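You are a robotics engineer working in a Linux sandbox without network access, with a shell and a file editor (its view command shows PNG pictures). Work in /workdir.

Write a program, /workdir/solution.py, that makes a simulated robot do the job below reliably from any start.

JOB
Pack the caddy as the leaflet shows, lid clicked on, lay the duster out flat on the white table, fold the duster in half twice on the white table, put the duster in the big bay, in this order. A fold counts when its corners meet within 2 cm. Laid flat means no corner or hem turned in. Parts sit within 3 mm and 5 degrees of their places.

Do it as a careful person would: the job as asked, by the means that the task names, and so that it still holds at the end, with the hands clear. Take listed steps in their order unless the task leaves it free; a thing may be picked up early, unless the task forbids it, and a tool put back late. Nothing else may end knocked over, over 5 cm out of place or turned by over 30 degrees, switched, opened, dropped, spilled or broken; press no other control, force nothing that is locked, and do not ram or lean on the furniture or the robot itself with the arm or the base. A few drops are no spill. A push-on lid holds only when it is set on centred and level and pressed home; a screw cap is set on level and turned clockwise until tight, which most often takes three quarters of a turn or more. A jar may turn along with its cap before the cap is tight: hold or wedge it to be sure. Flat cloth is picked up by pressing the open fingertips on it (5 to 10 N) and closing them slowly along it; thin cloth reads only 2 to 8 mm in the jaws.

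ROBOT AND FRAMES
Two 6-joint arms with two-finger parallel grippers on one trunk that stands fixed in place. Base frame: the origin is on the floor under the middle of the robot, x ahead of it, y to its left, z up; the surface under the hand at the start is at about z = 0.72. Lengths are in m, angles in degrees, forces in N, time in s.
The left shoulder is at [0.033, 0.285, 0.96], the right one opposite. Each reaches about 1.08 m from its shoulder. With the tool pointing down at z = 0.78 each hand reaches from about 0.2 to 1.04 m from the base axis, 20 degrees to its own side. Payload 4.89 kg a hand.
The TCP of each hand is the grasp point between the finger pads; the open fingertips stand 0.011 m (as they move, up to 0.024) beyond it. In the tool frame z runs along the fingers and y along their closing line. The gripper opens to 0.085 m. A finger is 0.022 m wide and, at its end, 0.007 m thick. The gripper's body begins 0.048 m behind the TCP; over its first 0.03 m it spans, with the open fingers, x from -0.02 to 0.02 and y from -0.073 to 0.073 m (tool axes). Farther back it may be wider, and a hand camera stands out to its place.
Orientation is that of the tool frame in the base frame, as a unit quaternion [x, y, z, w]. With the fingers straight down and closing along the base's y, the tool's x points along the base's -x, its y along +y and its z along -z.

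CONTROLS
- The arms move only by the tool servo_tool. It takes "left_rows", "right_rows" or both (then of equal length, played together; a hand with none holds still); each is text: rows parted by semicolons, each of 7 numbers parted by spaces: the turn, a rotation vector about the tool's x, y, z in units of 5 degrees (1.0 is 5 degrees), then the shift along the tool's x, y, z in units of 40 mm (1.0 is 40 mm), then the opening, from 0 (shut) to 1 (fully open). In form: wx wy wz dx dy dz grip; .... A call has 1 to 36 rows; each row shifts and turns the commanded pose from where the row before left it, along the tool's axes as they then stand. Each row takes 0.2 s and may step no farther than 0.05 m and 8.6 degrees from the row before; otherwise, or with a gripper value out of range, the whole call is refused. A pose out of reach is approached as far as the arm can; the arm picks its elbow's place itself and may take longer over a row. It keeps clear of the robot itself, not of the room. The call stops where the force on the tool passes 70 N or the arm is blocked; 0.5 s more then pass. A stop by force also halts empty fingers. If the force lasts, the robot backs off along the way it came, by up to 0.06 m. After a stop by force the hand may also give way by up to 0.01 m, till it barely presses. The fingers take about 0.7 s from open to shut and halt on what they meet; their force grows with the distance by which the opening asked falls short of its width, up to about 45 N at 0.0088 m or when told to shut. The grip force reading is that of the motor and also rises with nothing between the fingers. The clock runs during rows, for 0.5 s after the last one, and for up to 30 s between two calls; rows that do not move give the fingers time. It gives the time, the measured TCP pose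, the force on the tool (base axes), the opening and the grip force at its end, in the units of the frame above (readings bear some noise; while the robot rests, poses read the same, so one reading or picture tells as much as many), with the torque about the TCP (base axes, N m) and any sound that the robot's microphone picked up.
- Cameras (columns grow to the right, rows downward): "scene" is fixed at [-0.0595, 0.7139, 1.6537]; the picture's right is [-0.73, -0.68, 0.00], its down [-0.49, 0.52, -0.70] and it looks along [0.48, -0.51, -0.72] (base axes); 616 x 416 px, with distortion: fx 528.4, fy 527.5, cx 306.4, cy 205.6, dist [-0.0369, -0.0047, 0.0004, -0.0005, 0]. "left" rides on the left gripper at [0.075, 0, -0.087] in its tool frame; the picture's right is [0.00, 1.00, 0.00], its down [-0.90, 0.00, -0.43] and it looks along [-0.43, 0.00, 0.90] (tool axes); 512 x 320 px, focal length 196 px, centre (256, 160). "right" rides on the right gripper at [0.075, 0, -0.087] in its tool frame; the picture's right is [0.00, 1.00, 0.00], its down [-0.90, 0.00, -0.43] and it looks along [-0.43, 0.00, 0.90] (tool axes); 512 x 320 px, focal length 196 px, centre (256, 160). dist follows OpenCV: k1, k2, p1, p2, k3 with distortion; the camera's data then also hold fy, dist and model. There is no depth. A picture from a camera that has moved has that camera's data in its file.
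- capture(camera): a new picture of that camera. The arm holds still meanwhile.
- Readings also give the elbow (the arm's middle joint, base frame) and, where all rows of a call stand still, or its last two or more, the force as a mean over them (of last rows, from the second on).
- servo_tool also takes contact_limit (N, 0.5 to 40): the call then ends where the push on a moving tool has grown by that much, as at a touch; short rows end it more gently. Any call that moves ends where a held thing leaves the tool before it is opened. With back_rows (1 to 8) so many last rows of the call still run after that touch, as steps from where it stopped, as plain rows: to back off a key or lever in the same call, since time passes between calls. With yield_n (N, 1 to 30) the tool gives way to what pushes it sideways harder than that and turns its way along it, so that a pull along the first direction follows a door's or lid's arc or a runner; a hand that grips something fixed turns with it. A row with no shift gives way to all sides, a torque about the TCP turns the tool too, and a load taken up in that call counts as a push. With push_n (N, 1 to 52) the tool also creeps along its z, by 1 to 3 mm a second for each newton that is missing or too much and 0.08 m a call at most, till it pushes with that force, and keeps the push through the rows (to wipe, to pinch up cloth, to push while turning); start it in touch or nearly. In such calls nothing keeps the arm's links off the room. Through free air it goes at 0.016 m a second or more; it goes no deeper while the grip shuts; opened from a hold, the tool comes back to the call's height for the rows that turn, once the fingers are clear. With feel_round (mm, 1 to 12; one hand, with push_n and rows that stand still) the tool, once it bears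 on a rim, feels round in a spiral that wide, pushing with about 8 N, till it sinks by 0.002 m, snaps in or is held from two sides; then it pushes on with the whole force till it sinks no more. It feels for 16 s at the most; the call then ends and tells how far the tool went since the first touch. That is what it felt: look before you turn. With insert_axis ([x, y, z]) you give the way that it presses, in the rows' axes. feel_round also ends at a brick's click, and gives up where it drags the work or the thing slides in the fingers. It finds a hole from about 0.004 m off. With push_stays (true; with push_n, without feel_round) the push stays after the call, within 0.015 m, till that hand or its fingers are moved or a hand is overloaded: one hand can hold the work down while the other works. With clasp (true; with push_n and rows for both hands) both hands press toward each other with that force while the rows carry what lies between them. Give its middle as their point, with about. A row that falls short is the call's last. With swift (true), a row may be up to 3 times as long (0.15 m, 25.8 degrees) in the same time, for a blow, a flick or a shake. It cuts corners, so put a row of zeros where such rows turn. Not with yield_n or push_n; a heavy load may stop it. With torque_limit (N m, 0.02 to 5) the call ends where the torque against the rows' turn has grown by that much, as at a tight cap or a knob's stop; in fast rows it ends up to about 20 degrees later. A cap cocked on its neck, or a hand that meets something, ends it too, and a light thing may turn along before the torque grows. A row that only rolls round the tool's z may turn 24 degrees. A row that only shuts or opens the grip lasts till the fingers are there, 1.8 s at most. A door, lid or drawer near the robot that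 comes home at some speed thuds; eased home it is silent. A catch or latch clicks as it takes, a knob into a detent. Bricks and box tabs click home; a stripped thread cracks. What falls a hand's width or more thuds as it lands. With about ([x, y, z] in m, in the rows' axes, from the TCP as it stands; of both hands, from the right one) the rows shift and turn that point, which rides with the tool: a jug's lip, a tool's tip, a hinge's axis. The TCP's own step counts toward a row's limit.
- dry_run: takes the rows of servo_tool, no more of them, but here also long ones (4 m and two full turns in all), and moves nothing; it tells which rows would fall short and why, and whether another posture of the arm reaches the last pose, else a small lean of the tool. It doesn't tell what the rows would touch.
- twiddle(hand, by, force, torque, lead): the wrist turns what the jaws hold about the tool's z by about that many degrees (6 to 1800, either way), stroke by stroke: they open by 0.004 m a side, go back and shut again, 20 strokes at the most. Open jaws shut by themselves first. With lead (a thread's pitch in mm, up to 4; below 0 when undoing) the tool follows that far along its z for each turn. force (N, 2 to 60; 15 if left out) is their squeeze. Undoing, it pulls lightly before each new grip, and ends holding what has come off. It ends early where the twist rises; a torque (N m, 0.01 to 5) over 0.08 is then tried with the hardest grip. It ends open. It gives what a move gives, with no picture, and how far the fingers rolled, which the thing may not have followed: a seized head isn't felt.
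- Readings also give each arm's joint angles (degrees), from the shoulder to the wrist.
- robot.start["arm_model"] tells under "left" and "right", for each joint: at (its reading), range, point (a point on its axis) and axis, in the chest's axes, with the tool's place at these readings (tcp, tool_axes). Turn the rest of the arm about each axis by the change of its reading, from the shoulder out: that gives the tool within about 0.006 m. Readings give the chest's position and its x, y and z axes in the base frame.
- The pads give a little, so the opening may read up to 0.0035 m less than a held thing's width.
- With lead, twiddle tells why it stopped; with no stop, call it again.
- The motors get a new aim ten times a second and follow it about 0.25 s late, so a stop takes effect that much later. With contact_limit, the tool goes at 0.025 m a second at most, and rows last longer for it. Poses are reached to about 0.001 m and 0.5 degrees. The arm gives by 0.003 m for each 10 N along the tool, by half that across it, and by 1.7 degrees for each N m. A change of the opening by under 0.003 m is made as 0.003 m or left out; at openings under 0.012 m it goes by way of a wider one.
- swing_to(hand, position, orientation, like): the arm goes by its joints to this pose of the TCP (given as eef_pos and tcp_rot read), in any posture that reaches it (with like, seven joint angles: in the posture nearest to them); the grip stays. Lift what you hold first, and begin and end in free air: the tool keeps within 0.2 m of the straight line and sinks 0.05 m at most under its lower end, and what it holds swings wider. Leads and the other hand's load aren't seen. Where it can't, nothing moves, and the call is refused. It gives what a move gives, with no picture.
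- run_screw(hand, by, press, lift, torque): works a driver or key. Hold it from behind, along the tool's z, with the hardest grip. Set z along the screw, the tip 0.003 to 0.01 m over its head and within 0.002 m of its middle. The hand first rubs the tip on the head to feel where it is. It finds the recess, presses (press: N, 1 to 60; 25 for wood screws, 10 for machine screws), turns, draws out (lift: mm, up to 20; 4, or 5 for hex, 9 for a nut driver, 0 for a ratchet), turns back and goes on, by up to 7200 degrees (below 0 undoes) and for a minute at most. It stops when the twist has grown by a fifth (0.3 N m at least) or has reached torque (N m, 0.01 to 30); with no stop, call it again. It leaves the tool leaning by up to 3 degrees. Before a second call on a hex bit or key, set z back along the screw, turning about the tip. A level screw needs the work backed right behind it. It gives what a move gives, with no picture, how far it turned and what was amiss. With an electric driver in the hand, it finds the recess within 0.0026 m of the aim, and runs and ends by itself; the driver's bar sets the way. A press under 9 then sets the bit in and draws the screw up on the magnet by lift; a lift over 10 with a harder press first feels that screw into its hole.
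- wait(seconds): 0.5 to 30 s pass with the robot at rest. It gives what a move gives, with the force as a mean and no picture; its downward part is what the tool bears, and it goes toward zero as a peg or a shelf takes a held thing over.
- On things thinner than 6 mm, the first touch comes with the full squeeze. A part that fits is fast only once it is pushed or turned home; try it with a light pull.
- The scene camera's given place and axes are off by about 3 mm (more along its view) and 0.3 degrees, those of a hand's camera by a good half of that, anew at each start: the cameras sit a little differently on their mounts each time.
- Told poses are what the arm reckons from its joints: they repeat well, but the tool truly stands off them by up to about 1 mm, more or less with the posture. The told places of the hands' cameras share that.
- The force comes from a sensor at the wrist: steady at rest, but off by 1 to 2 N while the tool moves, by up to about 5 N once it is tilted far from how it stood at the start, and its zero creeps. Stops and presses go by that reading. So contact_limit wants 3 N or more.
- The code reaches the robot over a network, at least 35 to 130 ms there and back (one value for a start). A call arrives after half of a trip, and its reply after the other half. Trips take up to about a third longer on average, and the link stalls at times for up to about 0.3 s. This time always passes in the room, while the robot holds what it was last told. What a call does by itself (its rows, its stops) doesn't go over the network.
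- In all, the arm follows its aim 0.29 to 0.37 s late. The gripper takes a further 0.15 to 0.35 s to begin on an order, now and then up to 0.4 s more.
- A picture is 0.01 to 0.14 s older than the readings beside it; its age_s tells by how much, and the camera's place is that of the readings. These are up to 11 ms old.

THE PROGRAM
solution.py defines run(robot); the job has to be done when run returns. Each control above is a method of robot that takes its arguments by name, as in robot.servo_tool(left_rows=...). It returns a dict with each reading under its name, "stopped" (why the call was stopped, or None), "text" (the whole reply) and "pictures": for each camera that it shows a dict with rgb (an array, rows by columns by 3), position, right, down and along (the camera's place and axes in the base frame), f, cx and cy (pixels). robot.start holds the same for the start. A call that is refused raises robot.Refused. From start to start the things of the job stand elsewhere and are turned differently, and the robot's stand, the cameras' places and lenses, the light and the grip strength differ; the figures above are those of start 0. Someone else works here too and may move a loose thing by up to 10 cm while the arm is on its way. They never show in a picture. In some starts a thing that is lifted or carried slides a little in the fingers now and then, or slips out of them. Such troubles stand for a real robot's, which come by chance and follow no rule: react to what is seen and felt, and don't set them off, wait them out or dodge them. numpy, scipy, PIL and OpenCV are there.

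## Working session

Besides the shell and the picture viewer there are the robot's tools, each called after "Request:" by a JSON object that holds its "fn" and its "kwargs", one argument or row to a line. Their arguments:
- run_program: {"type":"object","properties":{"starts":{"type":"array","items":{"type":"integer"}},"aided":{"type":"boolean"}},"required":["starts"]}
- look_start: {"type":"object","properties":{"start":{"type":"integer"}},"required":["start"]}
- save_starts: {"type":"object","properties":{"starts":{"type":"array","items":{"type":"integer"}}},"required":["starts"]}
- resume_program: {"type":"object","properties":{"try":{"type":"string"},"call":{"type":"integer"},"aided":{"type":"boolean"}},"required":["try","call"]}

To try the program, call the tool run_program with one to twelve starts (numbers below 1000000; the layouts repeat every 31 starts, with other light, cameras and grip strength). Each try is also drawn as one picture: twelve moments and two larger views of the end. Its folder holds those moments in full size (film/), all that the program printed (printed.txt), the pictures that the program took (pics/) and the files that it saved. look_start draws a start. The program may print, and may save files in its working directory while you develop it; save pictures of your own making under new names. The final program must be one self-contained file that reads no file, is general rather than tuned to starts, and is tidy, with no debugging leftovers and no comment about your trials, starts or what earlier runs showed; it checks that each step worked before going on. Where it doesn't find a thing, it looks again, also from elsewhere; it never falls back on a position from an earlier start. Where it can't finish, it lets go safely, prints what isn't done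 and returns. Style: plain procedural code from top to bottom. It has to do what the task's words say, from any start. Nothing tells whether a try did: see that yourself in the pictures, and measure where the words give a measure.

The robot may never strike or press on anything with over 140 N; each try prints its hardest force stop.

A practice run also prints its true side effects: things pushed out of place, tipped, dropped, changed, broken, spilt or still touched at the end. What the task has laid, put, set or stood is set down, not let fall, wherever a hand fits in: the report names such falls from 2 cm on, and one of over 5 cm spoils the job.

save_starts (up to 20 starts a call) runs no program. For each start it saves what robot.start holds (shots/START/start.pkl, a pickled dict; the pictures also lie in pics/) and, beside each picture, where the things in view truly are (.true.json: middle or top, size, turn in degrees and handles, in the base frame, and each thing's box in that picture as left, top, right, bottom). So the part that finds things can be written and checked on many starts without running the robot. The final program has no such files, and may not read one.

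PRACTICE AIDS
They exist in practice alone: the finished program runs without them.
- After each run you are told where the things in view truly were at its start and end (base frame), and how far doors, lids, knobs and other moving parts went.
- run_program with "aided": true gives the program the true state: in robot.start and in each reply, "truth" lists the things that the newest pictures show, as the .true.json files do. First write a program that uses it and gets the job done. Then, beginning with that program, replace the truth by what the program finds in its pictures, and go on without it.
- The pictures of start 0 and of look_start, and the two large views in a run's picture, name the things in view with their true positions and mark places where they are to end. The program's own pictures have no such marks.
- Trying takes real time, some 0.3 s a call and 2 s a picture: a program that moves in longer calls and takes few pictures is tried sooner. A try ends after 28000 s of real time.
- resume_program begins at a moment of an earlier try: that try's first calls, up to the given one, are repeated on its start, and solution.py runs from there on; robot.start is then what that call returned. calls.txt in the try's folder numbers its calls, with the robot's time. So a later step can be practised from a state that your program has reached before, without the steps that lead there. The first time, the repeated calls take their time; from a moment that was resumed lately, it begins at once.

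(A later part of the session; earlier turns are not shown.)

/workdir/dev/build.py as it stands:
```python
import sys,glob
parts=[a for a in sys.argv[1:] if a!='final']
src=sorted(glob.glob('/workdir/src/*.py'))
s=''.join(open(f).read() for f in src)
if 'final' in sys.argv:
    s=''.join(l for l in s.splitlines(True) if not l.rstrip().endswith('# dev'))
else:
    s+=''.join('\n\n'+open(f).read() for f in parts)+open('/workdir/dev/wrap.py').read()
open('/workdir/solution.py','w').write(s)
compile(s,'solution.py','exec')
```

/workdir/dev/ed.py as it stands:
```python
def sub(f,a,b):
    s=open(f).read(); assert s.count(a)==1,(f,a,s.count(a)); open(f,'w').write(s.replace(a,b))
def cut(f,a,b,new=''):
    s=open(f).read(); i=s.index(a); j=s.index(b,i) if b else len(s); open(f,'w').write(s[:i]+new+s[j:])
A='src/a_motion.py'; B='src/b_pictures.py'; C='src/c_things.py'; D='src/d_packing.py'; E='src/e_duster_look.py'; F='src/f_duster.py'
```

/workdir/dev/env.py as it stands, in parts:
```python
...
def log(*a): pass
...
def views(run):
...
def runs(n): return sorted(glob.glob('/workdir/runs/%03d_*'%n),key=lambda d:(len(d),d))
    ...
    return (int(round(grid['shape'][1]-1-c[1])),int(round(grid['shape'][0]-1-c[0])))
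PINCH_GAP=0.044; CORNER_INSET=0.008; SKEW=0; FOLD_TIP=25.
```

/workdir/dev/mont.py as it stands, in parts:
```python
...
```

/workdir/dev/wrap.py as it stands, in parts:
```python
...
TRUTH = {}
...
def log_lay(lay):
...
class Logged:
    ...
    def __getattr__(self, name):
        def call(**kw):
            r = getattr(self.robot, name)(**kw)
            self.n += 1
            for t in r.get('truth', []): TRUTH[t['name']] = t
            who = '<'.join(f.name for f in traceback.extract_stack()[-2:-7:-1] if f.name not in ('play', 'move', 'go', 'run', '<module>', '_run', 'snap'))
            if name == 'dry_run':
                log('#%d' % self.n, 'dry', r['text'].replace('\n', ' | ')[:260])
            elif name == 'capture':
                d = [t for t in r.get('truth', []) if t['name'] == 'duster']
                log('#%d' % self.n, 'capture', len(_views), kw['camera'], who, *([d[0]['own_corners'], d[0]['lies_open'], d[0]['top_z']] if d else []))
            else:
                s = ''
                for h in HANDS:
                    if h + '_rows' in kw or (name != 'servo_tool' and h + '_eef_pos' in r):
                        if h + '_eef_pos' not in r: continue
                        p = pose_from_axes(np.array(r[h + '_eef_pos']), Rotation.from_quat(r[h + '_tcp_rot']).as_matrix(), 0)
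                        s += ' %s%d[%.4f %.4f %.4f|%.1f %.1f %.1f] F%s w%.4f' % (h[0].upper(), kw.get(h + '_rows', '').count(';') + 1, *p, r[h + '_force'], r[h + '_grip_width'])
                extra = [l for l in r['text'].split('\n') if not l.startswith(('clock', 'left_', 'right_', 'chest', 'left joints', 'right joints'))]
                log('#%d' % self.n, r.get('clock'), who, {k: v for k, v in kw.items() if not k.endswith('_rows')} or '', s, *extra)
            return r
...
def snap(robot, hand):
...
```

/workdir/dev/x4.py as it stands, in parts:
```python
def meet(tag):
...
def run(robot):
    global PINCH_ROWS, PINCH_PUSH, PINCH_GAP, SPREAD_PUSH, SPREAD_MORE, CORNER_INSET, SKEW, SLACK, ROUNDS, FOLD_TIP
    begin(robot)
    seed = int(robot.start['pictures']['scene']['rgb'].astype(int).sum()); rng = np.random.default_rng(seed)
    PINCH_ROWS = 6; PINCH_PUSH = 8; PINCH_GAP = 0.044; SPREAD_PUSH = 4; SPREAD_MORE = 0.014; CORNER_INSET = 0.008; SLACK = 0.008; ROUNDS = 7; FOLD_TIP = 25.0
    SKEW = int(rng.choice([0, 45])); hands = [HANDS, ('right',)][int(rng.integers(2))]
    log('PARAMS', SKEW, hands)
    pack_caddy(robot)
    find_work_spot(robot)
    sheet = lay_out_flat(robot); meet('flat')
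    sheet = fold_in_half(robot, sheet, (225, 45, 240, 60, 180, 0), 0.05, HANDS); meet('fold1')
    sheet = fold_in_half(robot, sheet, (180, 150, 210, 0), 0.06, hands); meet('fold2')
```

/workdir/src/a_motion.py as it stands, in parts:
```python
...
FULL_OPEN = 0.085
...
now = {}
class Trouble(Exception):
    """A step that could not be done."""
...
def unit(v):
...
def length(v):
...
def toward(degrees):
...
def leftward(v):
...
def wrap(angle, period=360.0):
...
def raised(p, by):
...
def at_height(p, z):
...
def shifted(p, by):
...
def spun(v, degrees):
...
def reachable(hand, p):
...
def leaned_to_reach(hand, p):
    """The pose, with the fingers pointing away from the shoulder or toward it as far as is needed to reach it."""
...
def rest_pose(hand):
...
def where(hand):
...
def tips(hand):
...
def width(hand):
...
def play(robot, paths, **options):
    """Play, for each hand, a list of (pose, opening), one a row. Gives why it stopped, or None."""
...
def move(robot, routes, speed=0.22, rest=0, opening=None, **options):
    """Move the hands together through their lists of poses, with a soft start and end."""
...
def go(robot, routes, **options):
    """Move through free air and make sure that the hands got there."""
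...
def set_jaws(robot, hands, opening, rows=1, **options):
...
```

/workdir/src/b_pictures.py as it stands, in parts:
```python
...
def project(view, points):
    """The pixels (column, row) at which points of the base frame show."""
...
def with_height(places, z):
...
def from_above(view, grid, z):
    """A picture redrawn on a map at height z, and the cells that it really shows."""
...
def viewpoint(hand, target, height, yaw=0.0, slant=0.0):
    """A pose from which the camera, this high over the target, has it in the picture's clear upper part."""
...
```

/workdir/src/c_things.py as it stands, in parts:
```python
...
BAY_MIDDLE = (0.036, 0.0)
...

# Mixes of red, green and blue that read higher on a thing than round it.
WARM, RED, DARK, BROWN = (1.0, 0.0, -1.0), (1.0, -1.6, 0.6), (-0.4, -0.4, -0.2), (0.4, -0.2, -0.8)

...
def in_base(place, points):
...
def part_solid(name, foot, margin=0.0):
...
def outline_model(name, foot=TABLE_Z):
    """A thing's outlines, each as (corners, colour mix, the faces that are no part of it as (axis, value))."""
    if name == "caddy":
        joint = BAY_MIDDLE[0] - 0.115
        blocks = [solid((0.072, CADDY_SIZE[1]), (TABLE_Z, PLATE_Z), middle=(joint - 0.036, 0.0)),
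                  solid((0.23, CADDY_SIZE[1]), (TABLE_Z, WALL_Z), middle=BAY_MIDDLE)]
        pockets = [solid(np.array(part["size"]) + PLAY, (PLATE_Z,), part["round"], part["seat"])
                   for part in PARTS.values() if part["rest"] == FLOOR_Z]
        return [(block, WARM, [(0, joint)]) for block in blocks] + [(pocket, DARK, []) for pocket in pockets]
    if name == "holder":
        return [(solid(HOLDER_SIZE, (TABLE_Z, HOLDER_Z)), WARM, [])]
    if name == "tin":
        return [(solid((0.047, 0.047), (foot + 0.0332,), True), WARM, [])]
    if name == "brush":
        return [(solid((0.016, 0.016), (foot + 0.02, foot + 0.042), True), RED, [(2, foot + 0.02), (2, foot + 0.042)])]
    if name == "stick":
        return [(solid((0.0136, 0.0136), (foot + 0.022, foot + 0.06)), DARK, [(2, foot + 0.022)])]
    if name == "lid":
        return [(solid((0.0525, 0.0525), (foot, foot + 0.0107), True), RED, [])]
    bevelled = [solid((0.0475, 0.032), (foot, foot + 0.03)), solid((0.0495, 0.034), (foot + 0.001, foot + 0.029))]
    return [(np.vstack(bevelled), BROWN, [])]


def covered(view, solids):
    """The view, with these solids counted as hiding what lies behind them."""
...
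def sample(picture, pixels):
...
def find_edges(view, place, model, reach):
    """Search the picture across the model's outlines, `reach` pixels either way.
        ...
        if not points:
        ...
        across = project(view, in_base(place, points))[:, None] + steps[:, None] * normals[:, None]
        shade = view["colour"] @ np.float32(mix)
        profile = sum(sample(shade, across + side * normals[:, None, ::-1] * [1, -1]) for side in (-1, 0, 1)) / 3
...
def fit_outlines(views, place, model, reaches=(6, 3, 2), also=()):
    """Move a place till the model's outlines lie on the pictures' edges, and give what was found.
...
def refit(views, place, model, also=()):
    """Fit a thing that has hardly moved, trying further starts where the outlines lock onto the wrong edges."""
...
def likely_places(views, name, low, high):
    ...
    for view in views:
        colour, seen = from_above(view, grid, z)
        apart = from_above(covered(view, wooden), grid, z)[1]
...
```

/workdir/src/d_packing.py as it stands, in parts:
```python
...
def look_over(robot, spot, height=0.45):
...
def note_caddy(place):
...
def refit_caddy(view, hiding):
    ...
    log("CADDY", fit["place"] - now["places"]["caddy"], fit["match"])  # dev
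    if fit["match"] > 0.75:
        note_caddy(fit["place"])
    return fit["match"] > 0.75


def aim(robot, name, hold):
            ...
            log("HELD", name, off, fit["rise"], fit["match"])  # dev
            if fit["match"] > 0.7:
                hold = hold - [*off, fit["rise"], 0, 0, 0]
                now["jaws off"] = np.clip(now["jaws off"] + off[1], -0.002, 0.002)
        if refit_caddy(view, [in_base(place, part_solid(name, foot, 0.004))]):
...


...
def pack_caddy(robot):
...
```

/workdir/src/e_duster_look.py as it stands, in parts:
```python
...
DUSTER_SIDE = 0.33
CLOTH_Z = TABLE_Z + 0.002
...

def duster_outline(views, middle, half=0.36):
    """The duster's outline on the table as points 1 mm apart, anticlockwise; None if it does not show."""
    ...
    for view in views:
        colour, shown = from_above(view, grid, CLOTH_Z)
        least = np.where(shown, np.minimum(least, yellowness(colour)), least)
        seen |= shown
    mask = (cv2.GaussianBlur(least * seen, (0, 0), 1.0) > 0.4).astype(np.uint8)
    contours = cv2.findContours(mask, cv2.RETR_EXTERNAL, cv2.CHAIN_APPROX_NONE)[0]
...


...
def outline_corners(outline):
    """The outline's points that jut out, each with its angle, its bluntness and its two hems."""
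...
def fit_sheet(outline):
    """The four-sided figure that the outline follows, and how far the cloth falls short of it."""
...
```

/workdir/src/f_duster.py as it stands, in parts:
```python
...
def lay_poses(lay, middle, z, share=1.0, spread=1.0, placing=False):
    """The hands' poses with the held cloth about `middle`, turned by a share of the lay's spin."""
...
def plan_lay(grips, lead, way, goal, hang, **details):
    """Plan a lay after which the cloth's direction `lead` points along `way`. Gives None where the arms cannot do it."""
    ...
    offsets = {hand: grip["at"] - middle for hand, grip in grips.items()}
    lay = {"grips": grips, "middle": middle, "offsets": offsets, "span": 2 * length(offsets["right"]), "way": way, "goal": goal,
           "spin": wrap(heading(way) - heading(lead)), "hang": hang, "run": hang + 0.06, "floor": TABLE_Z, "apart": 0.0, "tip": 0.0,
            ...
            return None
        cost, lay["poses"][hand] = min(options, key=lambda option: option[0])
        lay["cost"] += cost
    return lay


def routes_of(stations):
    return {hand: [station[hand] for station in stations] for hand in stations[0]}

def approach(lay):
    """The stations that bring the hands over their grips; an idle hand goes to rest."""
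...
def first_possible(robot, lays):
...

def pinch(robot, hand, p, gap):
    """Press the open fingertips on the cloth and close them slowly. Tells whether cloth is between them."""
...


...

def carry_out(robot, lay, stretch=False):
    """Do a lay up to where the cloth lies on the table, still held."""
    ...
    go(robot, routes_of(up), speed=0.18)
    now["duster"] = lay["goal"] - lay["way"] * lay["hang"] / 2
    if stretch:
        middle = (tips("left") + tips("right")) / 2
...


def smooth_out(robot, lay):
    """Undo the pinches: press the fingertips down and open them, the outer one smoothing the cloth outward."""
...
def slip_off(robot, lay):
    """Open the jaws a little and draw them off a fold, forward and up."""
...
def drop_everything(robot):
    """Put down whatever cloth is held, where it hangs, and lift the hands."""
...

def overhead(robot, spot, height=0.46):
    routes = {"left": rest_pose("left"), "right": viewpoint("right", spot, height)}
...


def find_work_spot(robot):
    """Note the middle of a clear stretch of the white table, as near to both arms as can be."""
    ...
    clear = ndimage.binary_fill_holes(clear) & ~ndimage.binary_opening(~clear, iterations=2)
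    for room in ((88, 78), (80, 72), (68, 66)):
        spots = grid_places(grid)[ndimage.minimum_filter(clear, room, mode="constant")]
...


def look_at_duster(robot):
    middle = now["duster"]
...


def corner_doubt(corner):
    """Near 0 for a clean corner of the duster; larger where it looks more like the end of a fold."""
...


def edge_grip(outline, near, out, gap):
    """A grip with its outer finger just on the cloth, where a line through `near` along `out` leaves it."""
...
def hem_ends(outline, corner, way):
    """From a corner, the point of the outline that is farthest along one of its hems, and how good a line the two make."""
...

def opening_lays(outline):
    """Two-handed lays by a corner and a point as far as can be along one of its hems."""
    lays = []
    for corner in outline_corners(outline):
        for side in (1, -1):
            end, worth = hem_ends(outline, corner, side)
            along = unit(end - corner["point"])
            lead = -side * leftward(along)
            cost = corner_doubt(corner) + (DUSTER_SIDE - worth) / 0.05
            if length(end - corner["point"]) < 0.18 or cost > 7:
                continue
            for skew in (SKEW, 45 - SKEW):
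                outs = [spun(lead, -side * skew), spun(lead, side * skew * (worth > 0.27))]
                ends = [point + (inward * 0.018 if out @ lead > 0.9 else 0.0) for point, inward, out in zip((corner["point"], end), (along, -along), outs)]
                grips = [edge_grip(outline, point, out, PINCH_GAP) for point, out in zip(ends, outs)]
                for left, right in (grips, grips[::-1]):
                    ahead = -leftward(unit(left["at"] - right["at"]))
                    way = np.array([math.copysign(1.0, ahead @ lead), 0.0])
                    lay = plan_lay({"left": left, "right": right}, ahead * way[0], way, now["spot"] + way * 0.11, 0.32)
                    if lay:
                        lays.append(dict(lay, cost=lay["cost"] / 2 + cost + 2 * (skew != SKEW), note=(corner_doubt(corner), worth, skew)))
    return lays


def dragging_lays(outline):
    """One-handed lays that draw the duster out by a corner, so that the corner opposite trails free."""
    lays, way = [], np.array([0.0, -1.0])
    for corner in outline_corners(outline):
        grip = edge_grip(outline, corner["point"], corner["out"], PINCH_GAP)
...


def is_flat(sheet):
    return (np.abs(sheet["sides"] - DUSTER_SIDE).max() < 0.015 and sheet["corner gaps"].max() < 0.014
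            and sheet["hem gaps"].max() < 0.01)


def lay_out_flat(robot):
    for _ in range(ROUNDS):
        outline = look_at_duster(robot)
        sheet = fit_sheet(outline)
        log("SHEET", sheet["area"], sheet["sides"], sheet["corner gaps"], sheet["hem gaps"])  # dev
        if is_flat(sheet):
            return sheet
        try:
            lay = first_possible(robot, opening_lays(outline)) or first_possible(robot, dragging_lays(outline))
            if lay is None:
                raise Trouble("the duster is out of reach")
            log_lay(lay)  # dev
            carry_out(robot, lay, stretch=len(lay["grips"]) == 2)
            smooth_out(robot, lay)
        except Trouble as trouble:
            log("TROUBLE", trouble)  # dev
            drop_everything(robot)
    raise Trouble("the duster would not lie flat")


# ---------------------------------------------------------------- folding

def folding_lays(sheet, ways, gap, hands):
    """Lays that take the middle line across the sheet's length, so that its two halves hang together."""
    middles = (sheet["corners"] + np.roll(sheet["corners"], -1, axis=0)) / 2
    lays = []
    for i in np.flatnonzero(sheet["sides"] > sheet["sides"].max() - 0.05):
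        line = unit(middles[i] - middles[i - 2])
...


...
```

```bash
cd /workdir
python3 - <<'E'
exec(open('dev/ed.py').read())
# outline: threshold argument
sub(E,'def duster_outline(views, middle, half=0.36):','def duster_outline(views, middle, half=0.36, z=CLOTH_Z, enough=0.4):')
sub(E,'from_above(view, grid, CLOTH_Z)','from_above(view, grid, z)')
sub(E,'1.0) > 0.4).astype','1.0) > enough).astype')
sub(F,'''        cost, lay["poses"][hand] = min(options, key=lambda option: option[0])
        lay["cost"] += cost
    return lay''','''        cost, lay["poses"][hand] = min(options, key=lambda option: option[0])
        lay["cost"] += cost
    while not all(reachable(hand, p) for hand, p in lay_poses(lay, goal - way * lay["run"], lay["floor"] + hang + 0.025).items()):
        lay["run"], lay["cost"] = lay["run"] - 0.02, lay["cost"] + 0.1
        if lay["run"] < 0.85 * hang:
            return None
    return lay''')
sub(F,'"span": 2 * length(offsets["right"])','"span": 2 * max(map(length, offsets.values()))')
cut(F,'def pinch(','def carry_out(','''def pinch(robot, hand, p, grip):
    """Press the open fingertips on the cloth and close them slowly. Tells whether cloth is between them.

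    In a scoop the inner finger stands still, pinning all layers, and the outer one brings the edge to it."""
    gap, drift = grip["gap"], -grip["out"] * grip["gap"] / 2 * grip.get("scoop", False)
    go(robot, {hand: p}, opening=gap, speed=0.15)
    closing = [(shifted(p, drift * share), gap * (1 - share)) for share in np.arange(1, PINCH_ROWS + 1) / PINCH_ROWS]
    play(robot, {hand: [(p, gap)] * 4 + closing}, push_n=grip.get("push", PINCH_PUSH))
    move(robot, {hand: raised(where(hand), 0.006)}, rest=1)
    log("PINCH", hand, gap, PINCH_ROWS, grip.get("push", PINCH_PUSH), width(hand))  # dev
    return width(hand) > 0.001


def take_grips(robot, lay):
    now["opening"].update({hand: grip["gap"] for hand, grip in lay["grips"].items()})
    go(robot, routes_of(approach(lay)))
    for hand, grip in lay["grips"].items():
        for more in (0.0, 0.008, 0.016):
            p = shifted(lay["poses"][hand], -grip["out"] * more * grip.get("at edge", False))
            if more:
                go(robot, {hand: raised(p, 0.015)}, opening=grip["gap"] + more, rest=2)
            if pinch(robot, hand, p, dict(grip, gap=grip["gap"] + more)):
                break
        else:
            raise Trouble("the pinch caught nothing")


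''')
sub(F,'''    now["duster"] = lay["goal"] - lay["way"] * lay["hang"] / 2\n''','''    now["duster"] = now["spot"]\n''')
sub(F,'((88, 78), (80, 72), (68, 66))','((84, 78), (78, 72), (68, 66))')
cut(F,'def overhead(','def find_work_spot(','''def overhead(robot, spot, height=0.5, yaw=0.0):
    routes = {"left": rest_pose("left"), "right": viewpoint("right", spot, height, yaw)}
    go(robot, {hand: [leaned_to_reach(hand, at_height(where(hand), max(where(hand)[2], 0.92))), p] for hand, p in routes.items()},
       opening=FULL_OPEN, rest=1)
    return snap(robot, "right")


''')
cut(F,'def look_at_duster(','def corner_doubt(','''def shows_whole(view, outline):
    rim = with_height(outline + 0.008 * np.array([unit(point) for point in outline - outline.mean(0)]), CLOTH_Z)
    return sample(view["free"], project(view, rim)).min() > 0.99


def look_at_duster(robot, yaw=0.0):
    """The duster's outline, seen whole from above if that can be had."""
    outline = None
    for height in (0.49, 0.52, 0.6):
        view = overhead(robot, now["duster"], height, yaw)
        outline = duster_outline([view], now["duster"], 0.45)
        if outline is not None:
            now["duster"] = (outline.min(0) + outline.max(0)) / 2
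            if shows_whole(view, outline):
                break
    if outline is None:
        raise Trouble("the duster is not to be seen")
    return outline


''')
cut(F,'def opening_lays(','def dragging_lays(','''def opening_lays(outline):
    """Two-handed lays by a corner and a point as far as can be along one of its hems."""
    lays, corners = [], outline_corners(outline)
    for corner in corners:
        for side in (1, -1):
            end, worth = hem_ends(outline, corner, side)
            along, whole = unit(end - corner["point"]), worth > 0.28
            lead = -side * leftward(along)
            if not whole and any(other["angle"] < 110 and length(other["point"] - end) < 0.03 for other in corners):
                end = end - along * 0.03
            cost = corner_doubt(corner) + (DUSTER_SIDE - worth) / 0.05
            cost += 2.5 * all(any(length(point - held) < 0.08 for held in now["held"]) for point in (end, corner["point"]))
            if length(end - corner["point"]) < 0.17 or cost > 8:
                continue
            for dearer, skew in enumerate((SKEW, 0)):
                outs = [spun(lead, -side * skew), spun(lead, side * skew * whole)]
                ends = [point + inward * 0.018 * (out @ lead > 0.9) for point, inward, out in zip((corner["point"], end), (along, -along), outs)]
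                grips = [edge_grip(outline, point, out, PINCH_GAP) for point, out in zip(ends, outs)]
                for left, right in (grips, grips[::-1]):
                    ahead = -leftward(unit(left["at"] - right["at"]))
                    way = np.array([math.copysign(1.0, ahead @ lead), 0.0])
                    lay = plan_lay({"left": left, "right": right}, ahead * way[0], way, now["spot"] + way * 0.115, 0.31, run=0.36)
                    if lay:
                        lays.append(dict(lay, cost=lay["cost"] / 3 + cost + 1.5 * dearer, note=(corner_doubt(corner), worth, skew)))
    return lays


''')
cut(F,'def is_flat(','# ---------------------------------------------------------------- folding','''def is_flat(sheet):
    return (np.abs(sheet["sides"] - DUSTER_SIDE).max() < 0.012 and sheet["corner gaps"].max() < 0.012
            and sheet["hem gaps"].max() < 0.007 and sheet["area"] > 0.94 * DUSTER_SIDE ** 2)


def lay_out_flat(robot):
    """Lay the duster again and again till it is flat; the longer it gets no better, the more freely the grips are chosen."""
    chance, best, stalled, now["held"] = np.random.default_rng(0), 0.0, 0, []
    for _ in range(ROUNDS):
        outline = look_at_duster(robot)
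        sheet = fit_sheet(outline)
        log("SHEET", sheet["area"] / DUSTER_SIDE ** 2, sheet["sides"], sheet["corner gaps"], sheet["hem gaps"])  # dev
        if is_flat(sheet):
            return sheet
        stalled = 0 if sheet["area"] > min(best + 0.004, 0.08) else stalled + 1
        best = max(best - 0.002, sheet["area"])
        lays = opening_lays(outline) + [dict(lay, cost=lay["cost"] + 8 - min(stalled, 3)) for lay in dragging_lays(outline)]
        try:
            lay = first_possible(robot, [dict(lay, cost=lay["cost"] + chance.uniform(0, min(stalled, 4))) for lay in lays])
            if lay is None:
                raise Trouble("the duster is out of reach")
            log_lay(lay)  # dev
            carry_out(robot, lay, stretch=len(lay["grips"]) == 2)
            now["held"] = [tips(hand)[:2] for hand in lay["grips"]]
            smooth_out(robot, lay)
        except Trouble as trouble:
            log("TROUBLE", trouble)  # dev
            drop_everything(robot)
    raise Trouble("the duster would not lie flat")


''')
cut(F,'def folding_lays(',None,'''def measure_sheet(robot):
    """The sheet as seen from two opposite sides, which cancels the error in how the camera sits."""
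    first, second = [fit_sheet(look_at_duster(robot, yaw)) for yaw in (-90.0, 90.0)]
    order = min((np.roll(np.arange(4), k) for k in range(4)), key=lambda order: length(first["corners"] - second["corners"][order]))
    sheet = dict(first, corners=(first["corners"] + second["corners"][order]) / 2, sides=(first["sides"] + second["sides"][order]) / 2)
    log("SHEET2", sheet["area"] / DUSTER_SIDE ** 2, sheet["sides"], sheet["corner gaps"], sheet["hem gaps"], second["middle"] - first["middle"], sheet["corners"])  # dev
    return sheet


def folding_lays(sheet, ways, gap):
    """Lays that take the middle line across the sheet's length, so that its two halves hang together."""
    middles = (sheet["corners"] + np.roll(sheet["corners"], -1, axis=0)) / 2
    lays = []
    for i in np.flatnonzero(sheet["sides"] > sheet["sides"].max() - 0.05):
        line = unit(middles[i] - middles[i - 2])
        ends = {"left": middles[i] - line * 0.016, "right": middles[i - 2] + line * 0.016}
        grips = {hand: {"at": at, "out": leftward(line), "gap": gap, "push": FOLD_PUSH} for hand, at in ends.items()}
        for preference, way in enumerate(ways):
            for lead in (leftward(line), -leftward(line)):
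                lay = plan_lay(grips, lead, toward(way), now["spot"] + toward(way) * 0.06, DUSTER_SIDE / 2 - gap / 2 + 0.01,
                               tip=FOLD_TIP, landing=((-0.012, 0.016), (0.0, 0.008)))
                if lay:
                    lays.append(dict(lay, cost=lay["cost"] + preference / 2, note=(way,)))
    return lays


def fold_in_half(robot, sheet, ways, gap):
    lay = first_possible(robot, folding_lays(sheet, ways, gap))
    if lay is None:
        raise Trouble("the duster's middle line is out of reach")
    log_lay(lay)  # dev
    carry_out(robot, lay)
    slip_off(robot, lay)
    now["spine"] = lay["way"]
    return measure_sheet(robot)


# ---------------------------------------------------------------- into the bay

def put_in_bay(robot, sheet):
    """Take the folded duster by its last fold and draw it down into the bay."""
    caddy = now["places"]["caddy"]
    middles = (sheet["corners"] + np.roll(sheet["corners"], -1, axis=0)) / 2
    i = int(np.argmax(middles @ now["spine"]))
    out = -leftward(unit(sheet["corners"][i - 3] - sheet["corners"][i]))
    grip = {"at": middles[i] - out * (BAY_BITE - 0.022), "out": out, "gap": 0.044, "scoop": True}
    depth = length(middles[i] - middles[i - 2])
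    ways = [toward(caddy[2] + 90), toward(caddy[2] - 90)]
    lays = [plan_lay({"left": grip}, out, way, in_base(caddy, BAY_MIDDLE) + way * (depth / 2 - 0.025), 0.19, run=0.17, floor=0.725,
                     tip=BAY_TIP, landing=((-0.012, 0.018), (0.0, 0.008)), note=(0,)) for way in ways]
    lay = first_possible(robot, lays)
    if lay is None:
        raise Trouble("the folded duster is out of reach")
    log_lay(lay)  # dev
    carry_out(robot, lay)
    set_jaws(robot, ["left"], 0.022)
    move(robot, {"left": raised(where("left"), 0.1)}, speed=0.08)
    look_over(robot, in_base(caddy, BAY_MIDDLE), 0.42)
''')
sub('dev/wrap.py',"                extra = [l","                if 'duster' in TRUTH and any(f.name in ('fold_in_half', 'put_in_bay') for f in traceback.extract_stack()) and 'overhead' not in who: s += '\\n   K ' + str(np.round(np.array(TRUTH['duster']['own_corners']) * 1000).astype(int).tolist())\n                extra = [l")
sub(D,'''    if fit["match"] > 0.75:
        note_caddy(fit["place"])
    return fit["match"] > 0.75''','''    if fit["match"] > 0.7:
        note_caddy(fit["place"])
    return fit["match"] > 0.7''')
sub('dev/x4.py','ROUNDS, FOLD_TIP','ROUNDS, FOLD_TIP, FOLD_PUSH, BAY_BITE, BAY_TIP')
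cut('dev/x4.py',"    SKEW = int",None,'''    SKEW = int(rng.choice([45, 60])); FOLD_PUSH = 10; BAY_BITE = 0.03; BAY_TIP = 20.0; ROUNDS = 8
    log('PARAMS', SKEW)
    pack_caddy(robot)
    find_work_spot(robot)
    lay_out_flat(robot); sheet = measure_sheet(robot); meet('flat')
    sheet = fold_in_half(robot, sheet, (225, 45, 240, 60, 180, 0), 0.05); meet('fold1')
    sheet = fold_in_half(robot, sheet, (180, 150, 210, 0), 0.056); meet('fold2')
    put_in_bay(robot, sheet); meet('bay')
''')
E
sed -i 's/^PINCH_GAP=0.044; CORNER_INSET=0.008; SKEW=0; FOLD_TIP=25./PINCH_GAP=0.044; CORNER_INSET=0.008; SKEW=45; FOLD_TIP=25.; FOLD_PUSH=10; now["held"]=[]/' dev/env.py
cat > dev/t.py <<'E'
from env import *
V=views('runs/016_start93')
now.update({'places':{'caddy':np.array([0.408,0.21,0.])},'packed':[]})
v=V[8]; place=np.array([0.2935,0.28,0]); foot=0.762
w=covered(v,[in_base(place,part_solid('tin',foot,0.004))])
fit=refit([w],now['places']['caddy'],outline_model('caddy')); print(fit)
pts,nor,pix,sharp=find_edges(w,fit['place'],outline_model('caddy'),2)
im=cv2.resize(np.ascontiguousarray(v['rgb'][...,::-1]),None,fx=2,fy=2,interpolation=cv2.INTER_CUBIC)
P=project(w,in_base(fit['place'],pts)); g=((P-pix)*nor).sum(1)
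for p,e,s in zip(P,g,sharp): cv2.circle(im,tuple((p*2+0.5).astype(int).tolist()),1,(0,255,0) if s and abs(e)<0.9 else (0,0,255) if s else (255,0,0),-1)
cv2.imwrite('view/a.png',im)
E
python3 dev/t.py
```

```text
{'place': array([ 0.41107808,  0.21084638, -0.14656784]), 'rise': np.float64(0.0), 'mount': array([0., 0., 0., 0., 0., 0.]), 'match': np.float64(0.7477744807121661)}
```

View /workdir/view/a.png

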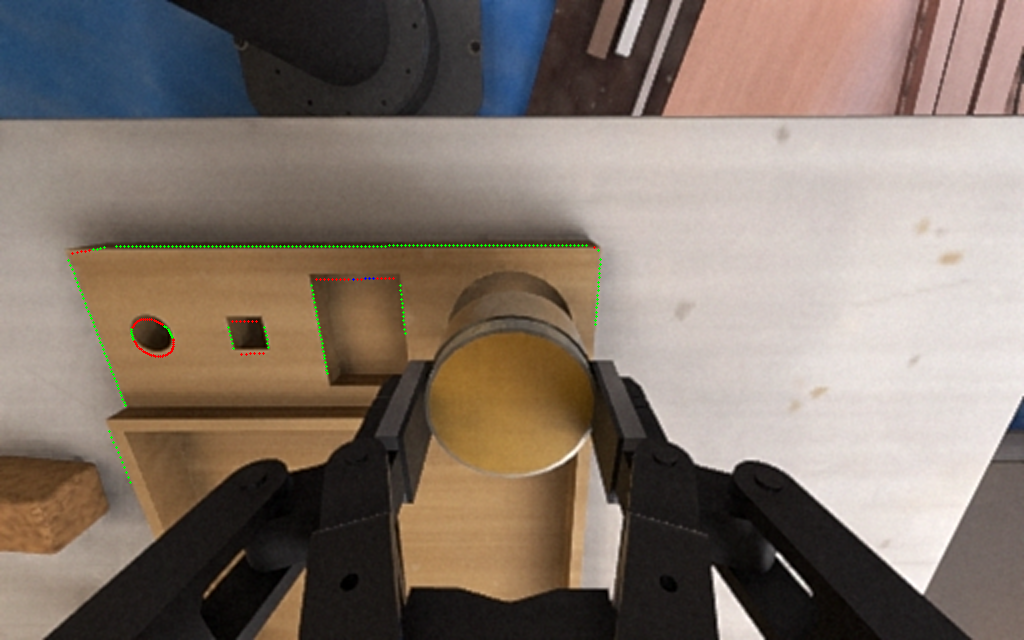

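```bash
cd /workdir; python3 - <<'E'
exec(open('dev/ed.py').read())
sub(D,'''    if fit["match"] > 0.7:
        note_caddy(fit["place"])
    return fit["match"] > 0.7''','''    if fit["match"] > 0.75:
        note_caddy(fit["place"])
    return fit["match"] > 0.75''')
E
cat > dev/t.py <<'E'
from env import *
import env
order=['tin','lid','cork','brush','stick']
TN={'tin':'little wax tin','lid':'red wax lid','cork':'cork block','brush':'wax brush','stick':'dark filler stick'}
res={k:[] for k in range(3)}
for d in runs(13)+runs(16):
    V=views(d)
    for v in V:
        if 'aim' not in v['who'] or v['pose'][2]>0.87: continue
        T=v['truth']; c=T['polishing caddy']; pl=np.array([*c['centre'][:2],wrap(c['yaw']+90)])
        hid=[in_base(np.array([*T[TN[n]]['centre'][:2],T[TN[n]]['yaw']+90]),part_solid(n,T[TN[n]]['foot_top_z'][0],0.004)) for n in order if TN[n] in T and length(np.array(T[TN[n]]['centre'][:2])-in_base(pl,[-0.115,0]))<0.1]
        w=covered(v,hid)
        for k in range(3):
            u=w if k==0 else dict(w,colour=np.log(w['colour']+(0.05,0.15)[k-1])*(0.5,0.65)[k-1])
            f=fit_outlines([u],pl,outline_model('caddy'),(3,2,2))
            e=in_base(f['place'],[-0.115,0])-in_base(pl,[-0.115,0])
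            res[k].append([*e*1000,f['match'],int(d.split('start')[1])])
for k,r in res.items():
    r=np.array(r); print(k,len(r),'mean',r[:,:3].mean(0).round(2),'sd',r[:,:2].std(0).round(2),'match pct',np.percentile(r[:,2],[0,5,25]).round(2),r[r[:,3]==93][0].round(2))
E
python3 dev/t.py
```

```text
0 80 mean [ 0.48 -0.14  0.96] sd [1.1  0.91] match pct [0.72 0.76 0.95] [ 1.36  1.18  0.72 93.  ]
1 80 mean [ 0.49 -0.09  0.94] sd [1.03 0.99] match pct [0.7  0.85 0.89] [ 1.27  1.23  0.92 93.  ]
2 80 mean [ 0.48 -0.11  0.94] sd [1.03 0.99] match pct [0.71 0.86 0.9 ] [ 1.28  1.22  0.92 93.  ]
```

```bash
cd /workdir; python3 - <<'E'
exec(open('dev/ed.py').read())
sub(C,'''# Mixes of red, green and blue that read higher on a thing than round it.
WARM, RED, DARK, BROWN = (1.0, 0.0, -1.0), (1.0, -1.6, 0.6), (-0.4, -0.4, -0.2), (0.4, -0.2, -0.8)''','''# Mixes of red, green and blue that read higher on a thing than round it. WOOD mixes their logarithms, so shade does not count.
WARM, RED, DARK, BROWN, WOOD = (1.0, 0.0, -1.0), (1.0, -1.6, 0.6), (-0.4, -0.4, -0.2), (0.4, -0.2, -0.8), (0.6, 0.0, -0.6)''')
sub(C,'[(block, WARM, [(0, joint)])','[(block, WOOD, [(0, joint)])')
sub(C,'shade = view["colour"] @ np.float32(mix)','shade = (np.log(view["colour"] + 0.1) if mix == WOOD else view["colour"]) @ np.float32(mix)')
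s=open('dev/t.py').read().replace('for k in range(3)','for k in range(1)'); open('dev/t.py','w').write(s)
E
python3 dev/t.py; python3 dev/build.py dev/x4.py
```

```text
0 80 mean [ 0.47 -0.11  0.96] sd [1.02 0.99] match pct [0.74 0.89 0.93] [ 1.24  1.21  0.97 93.  ]
```

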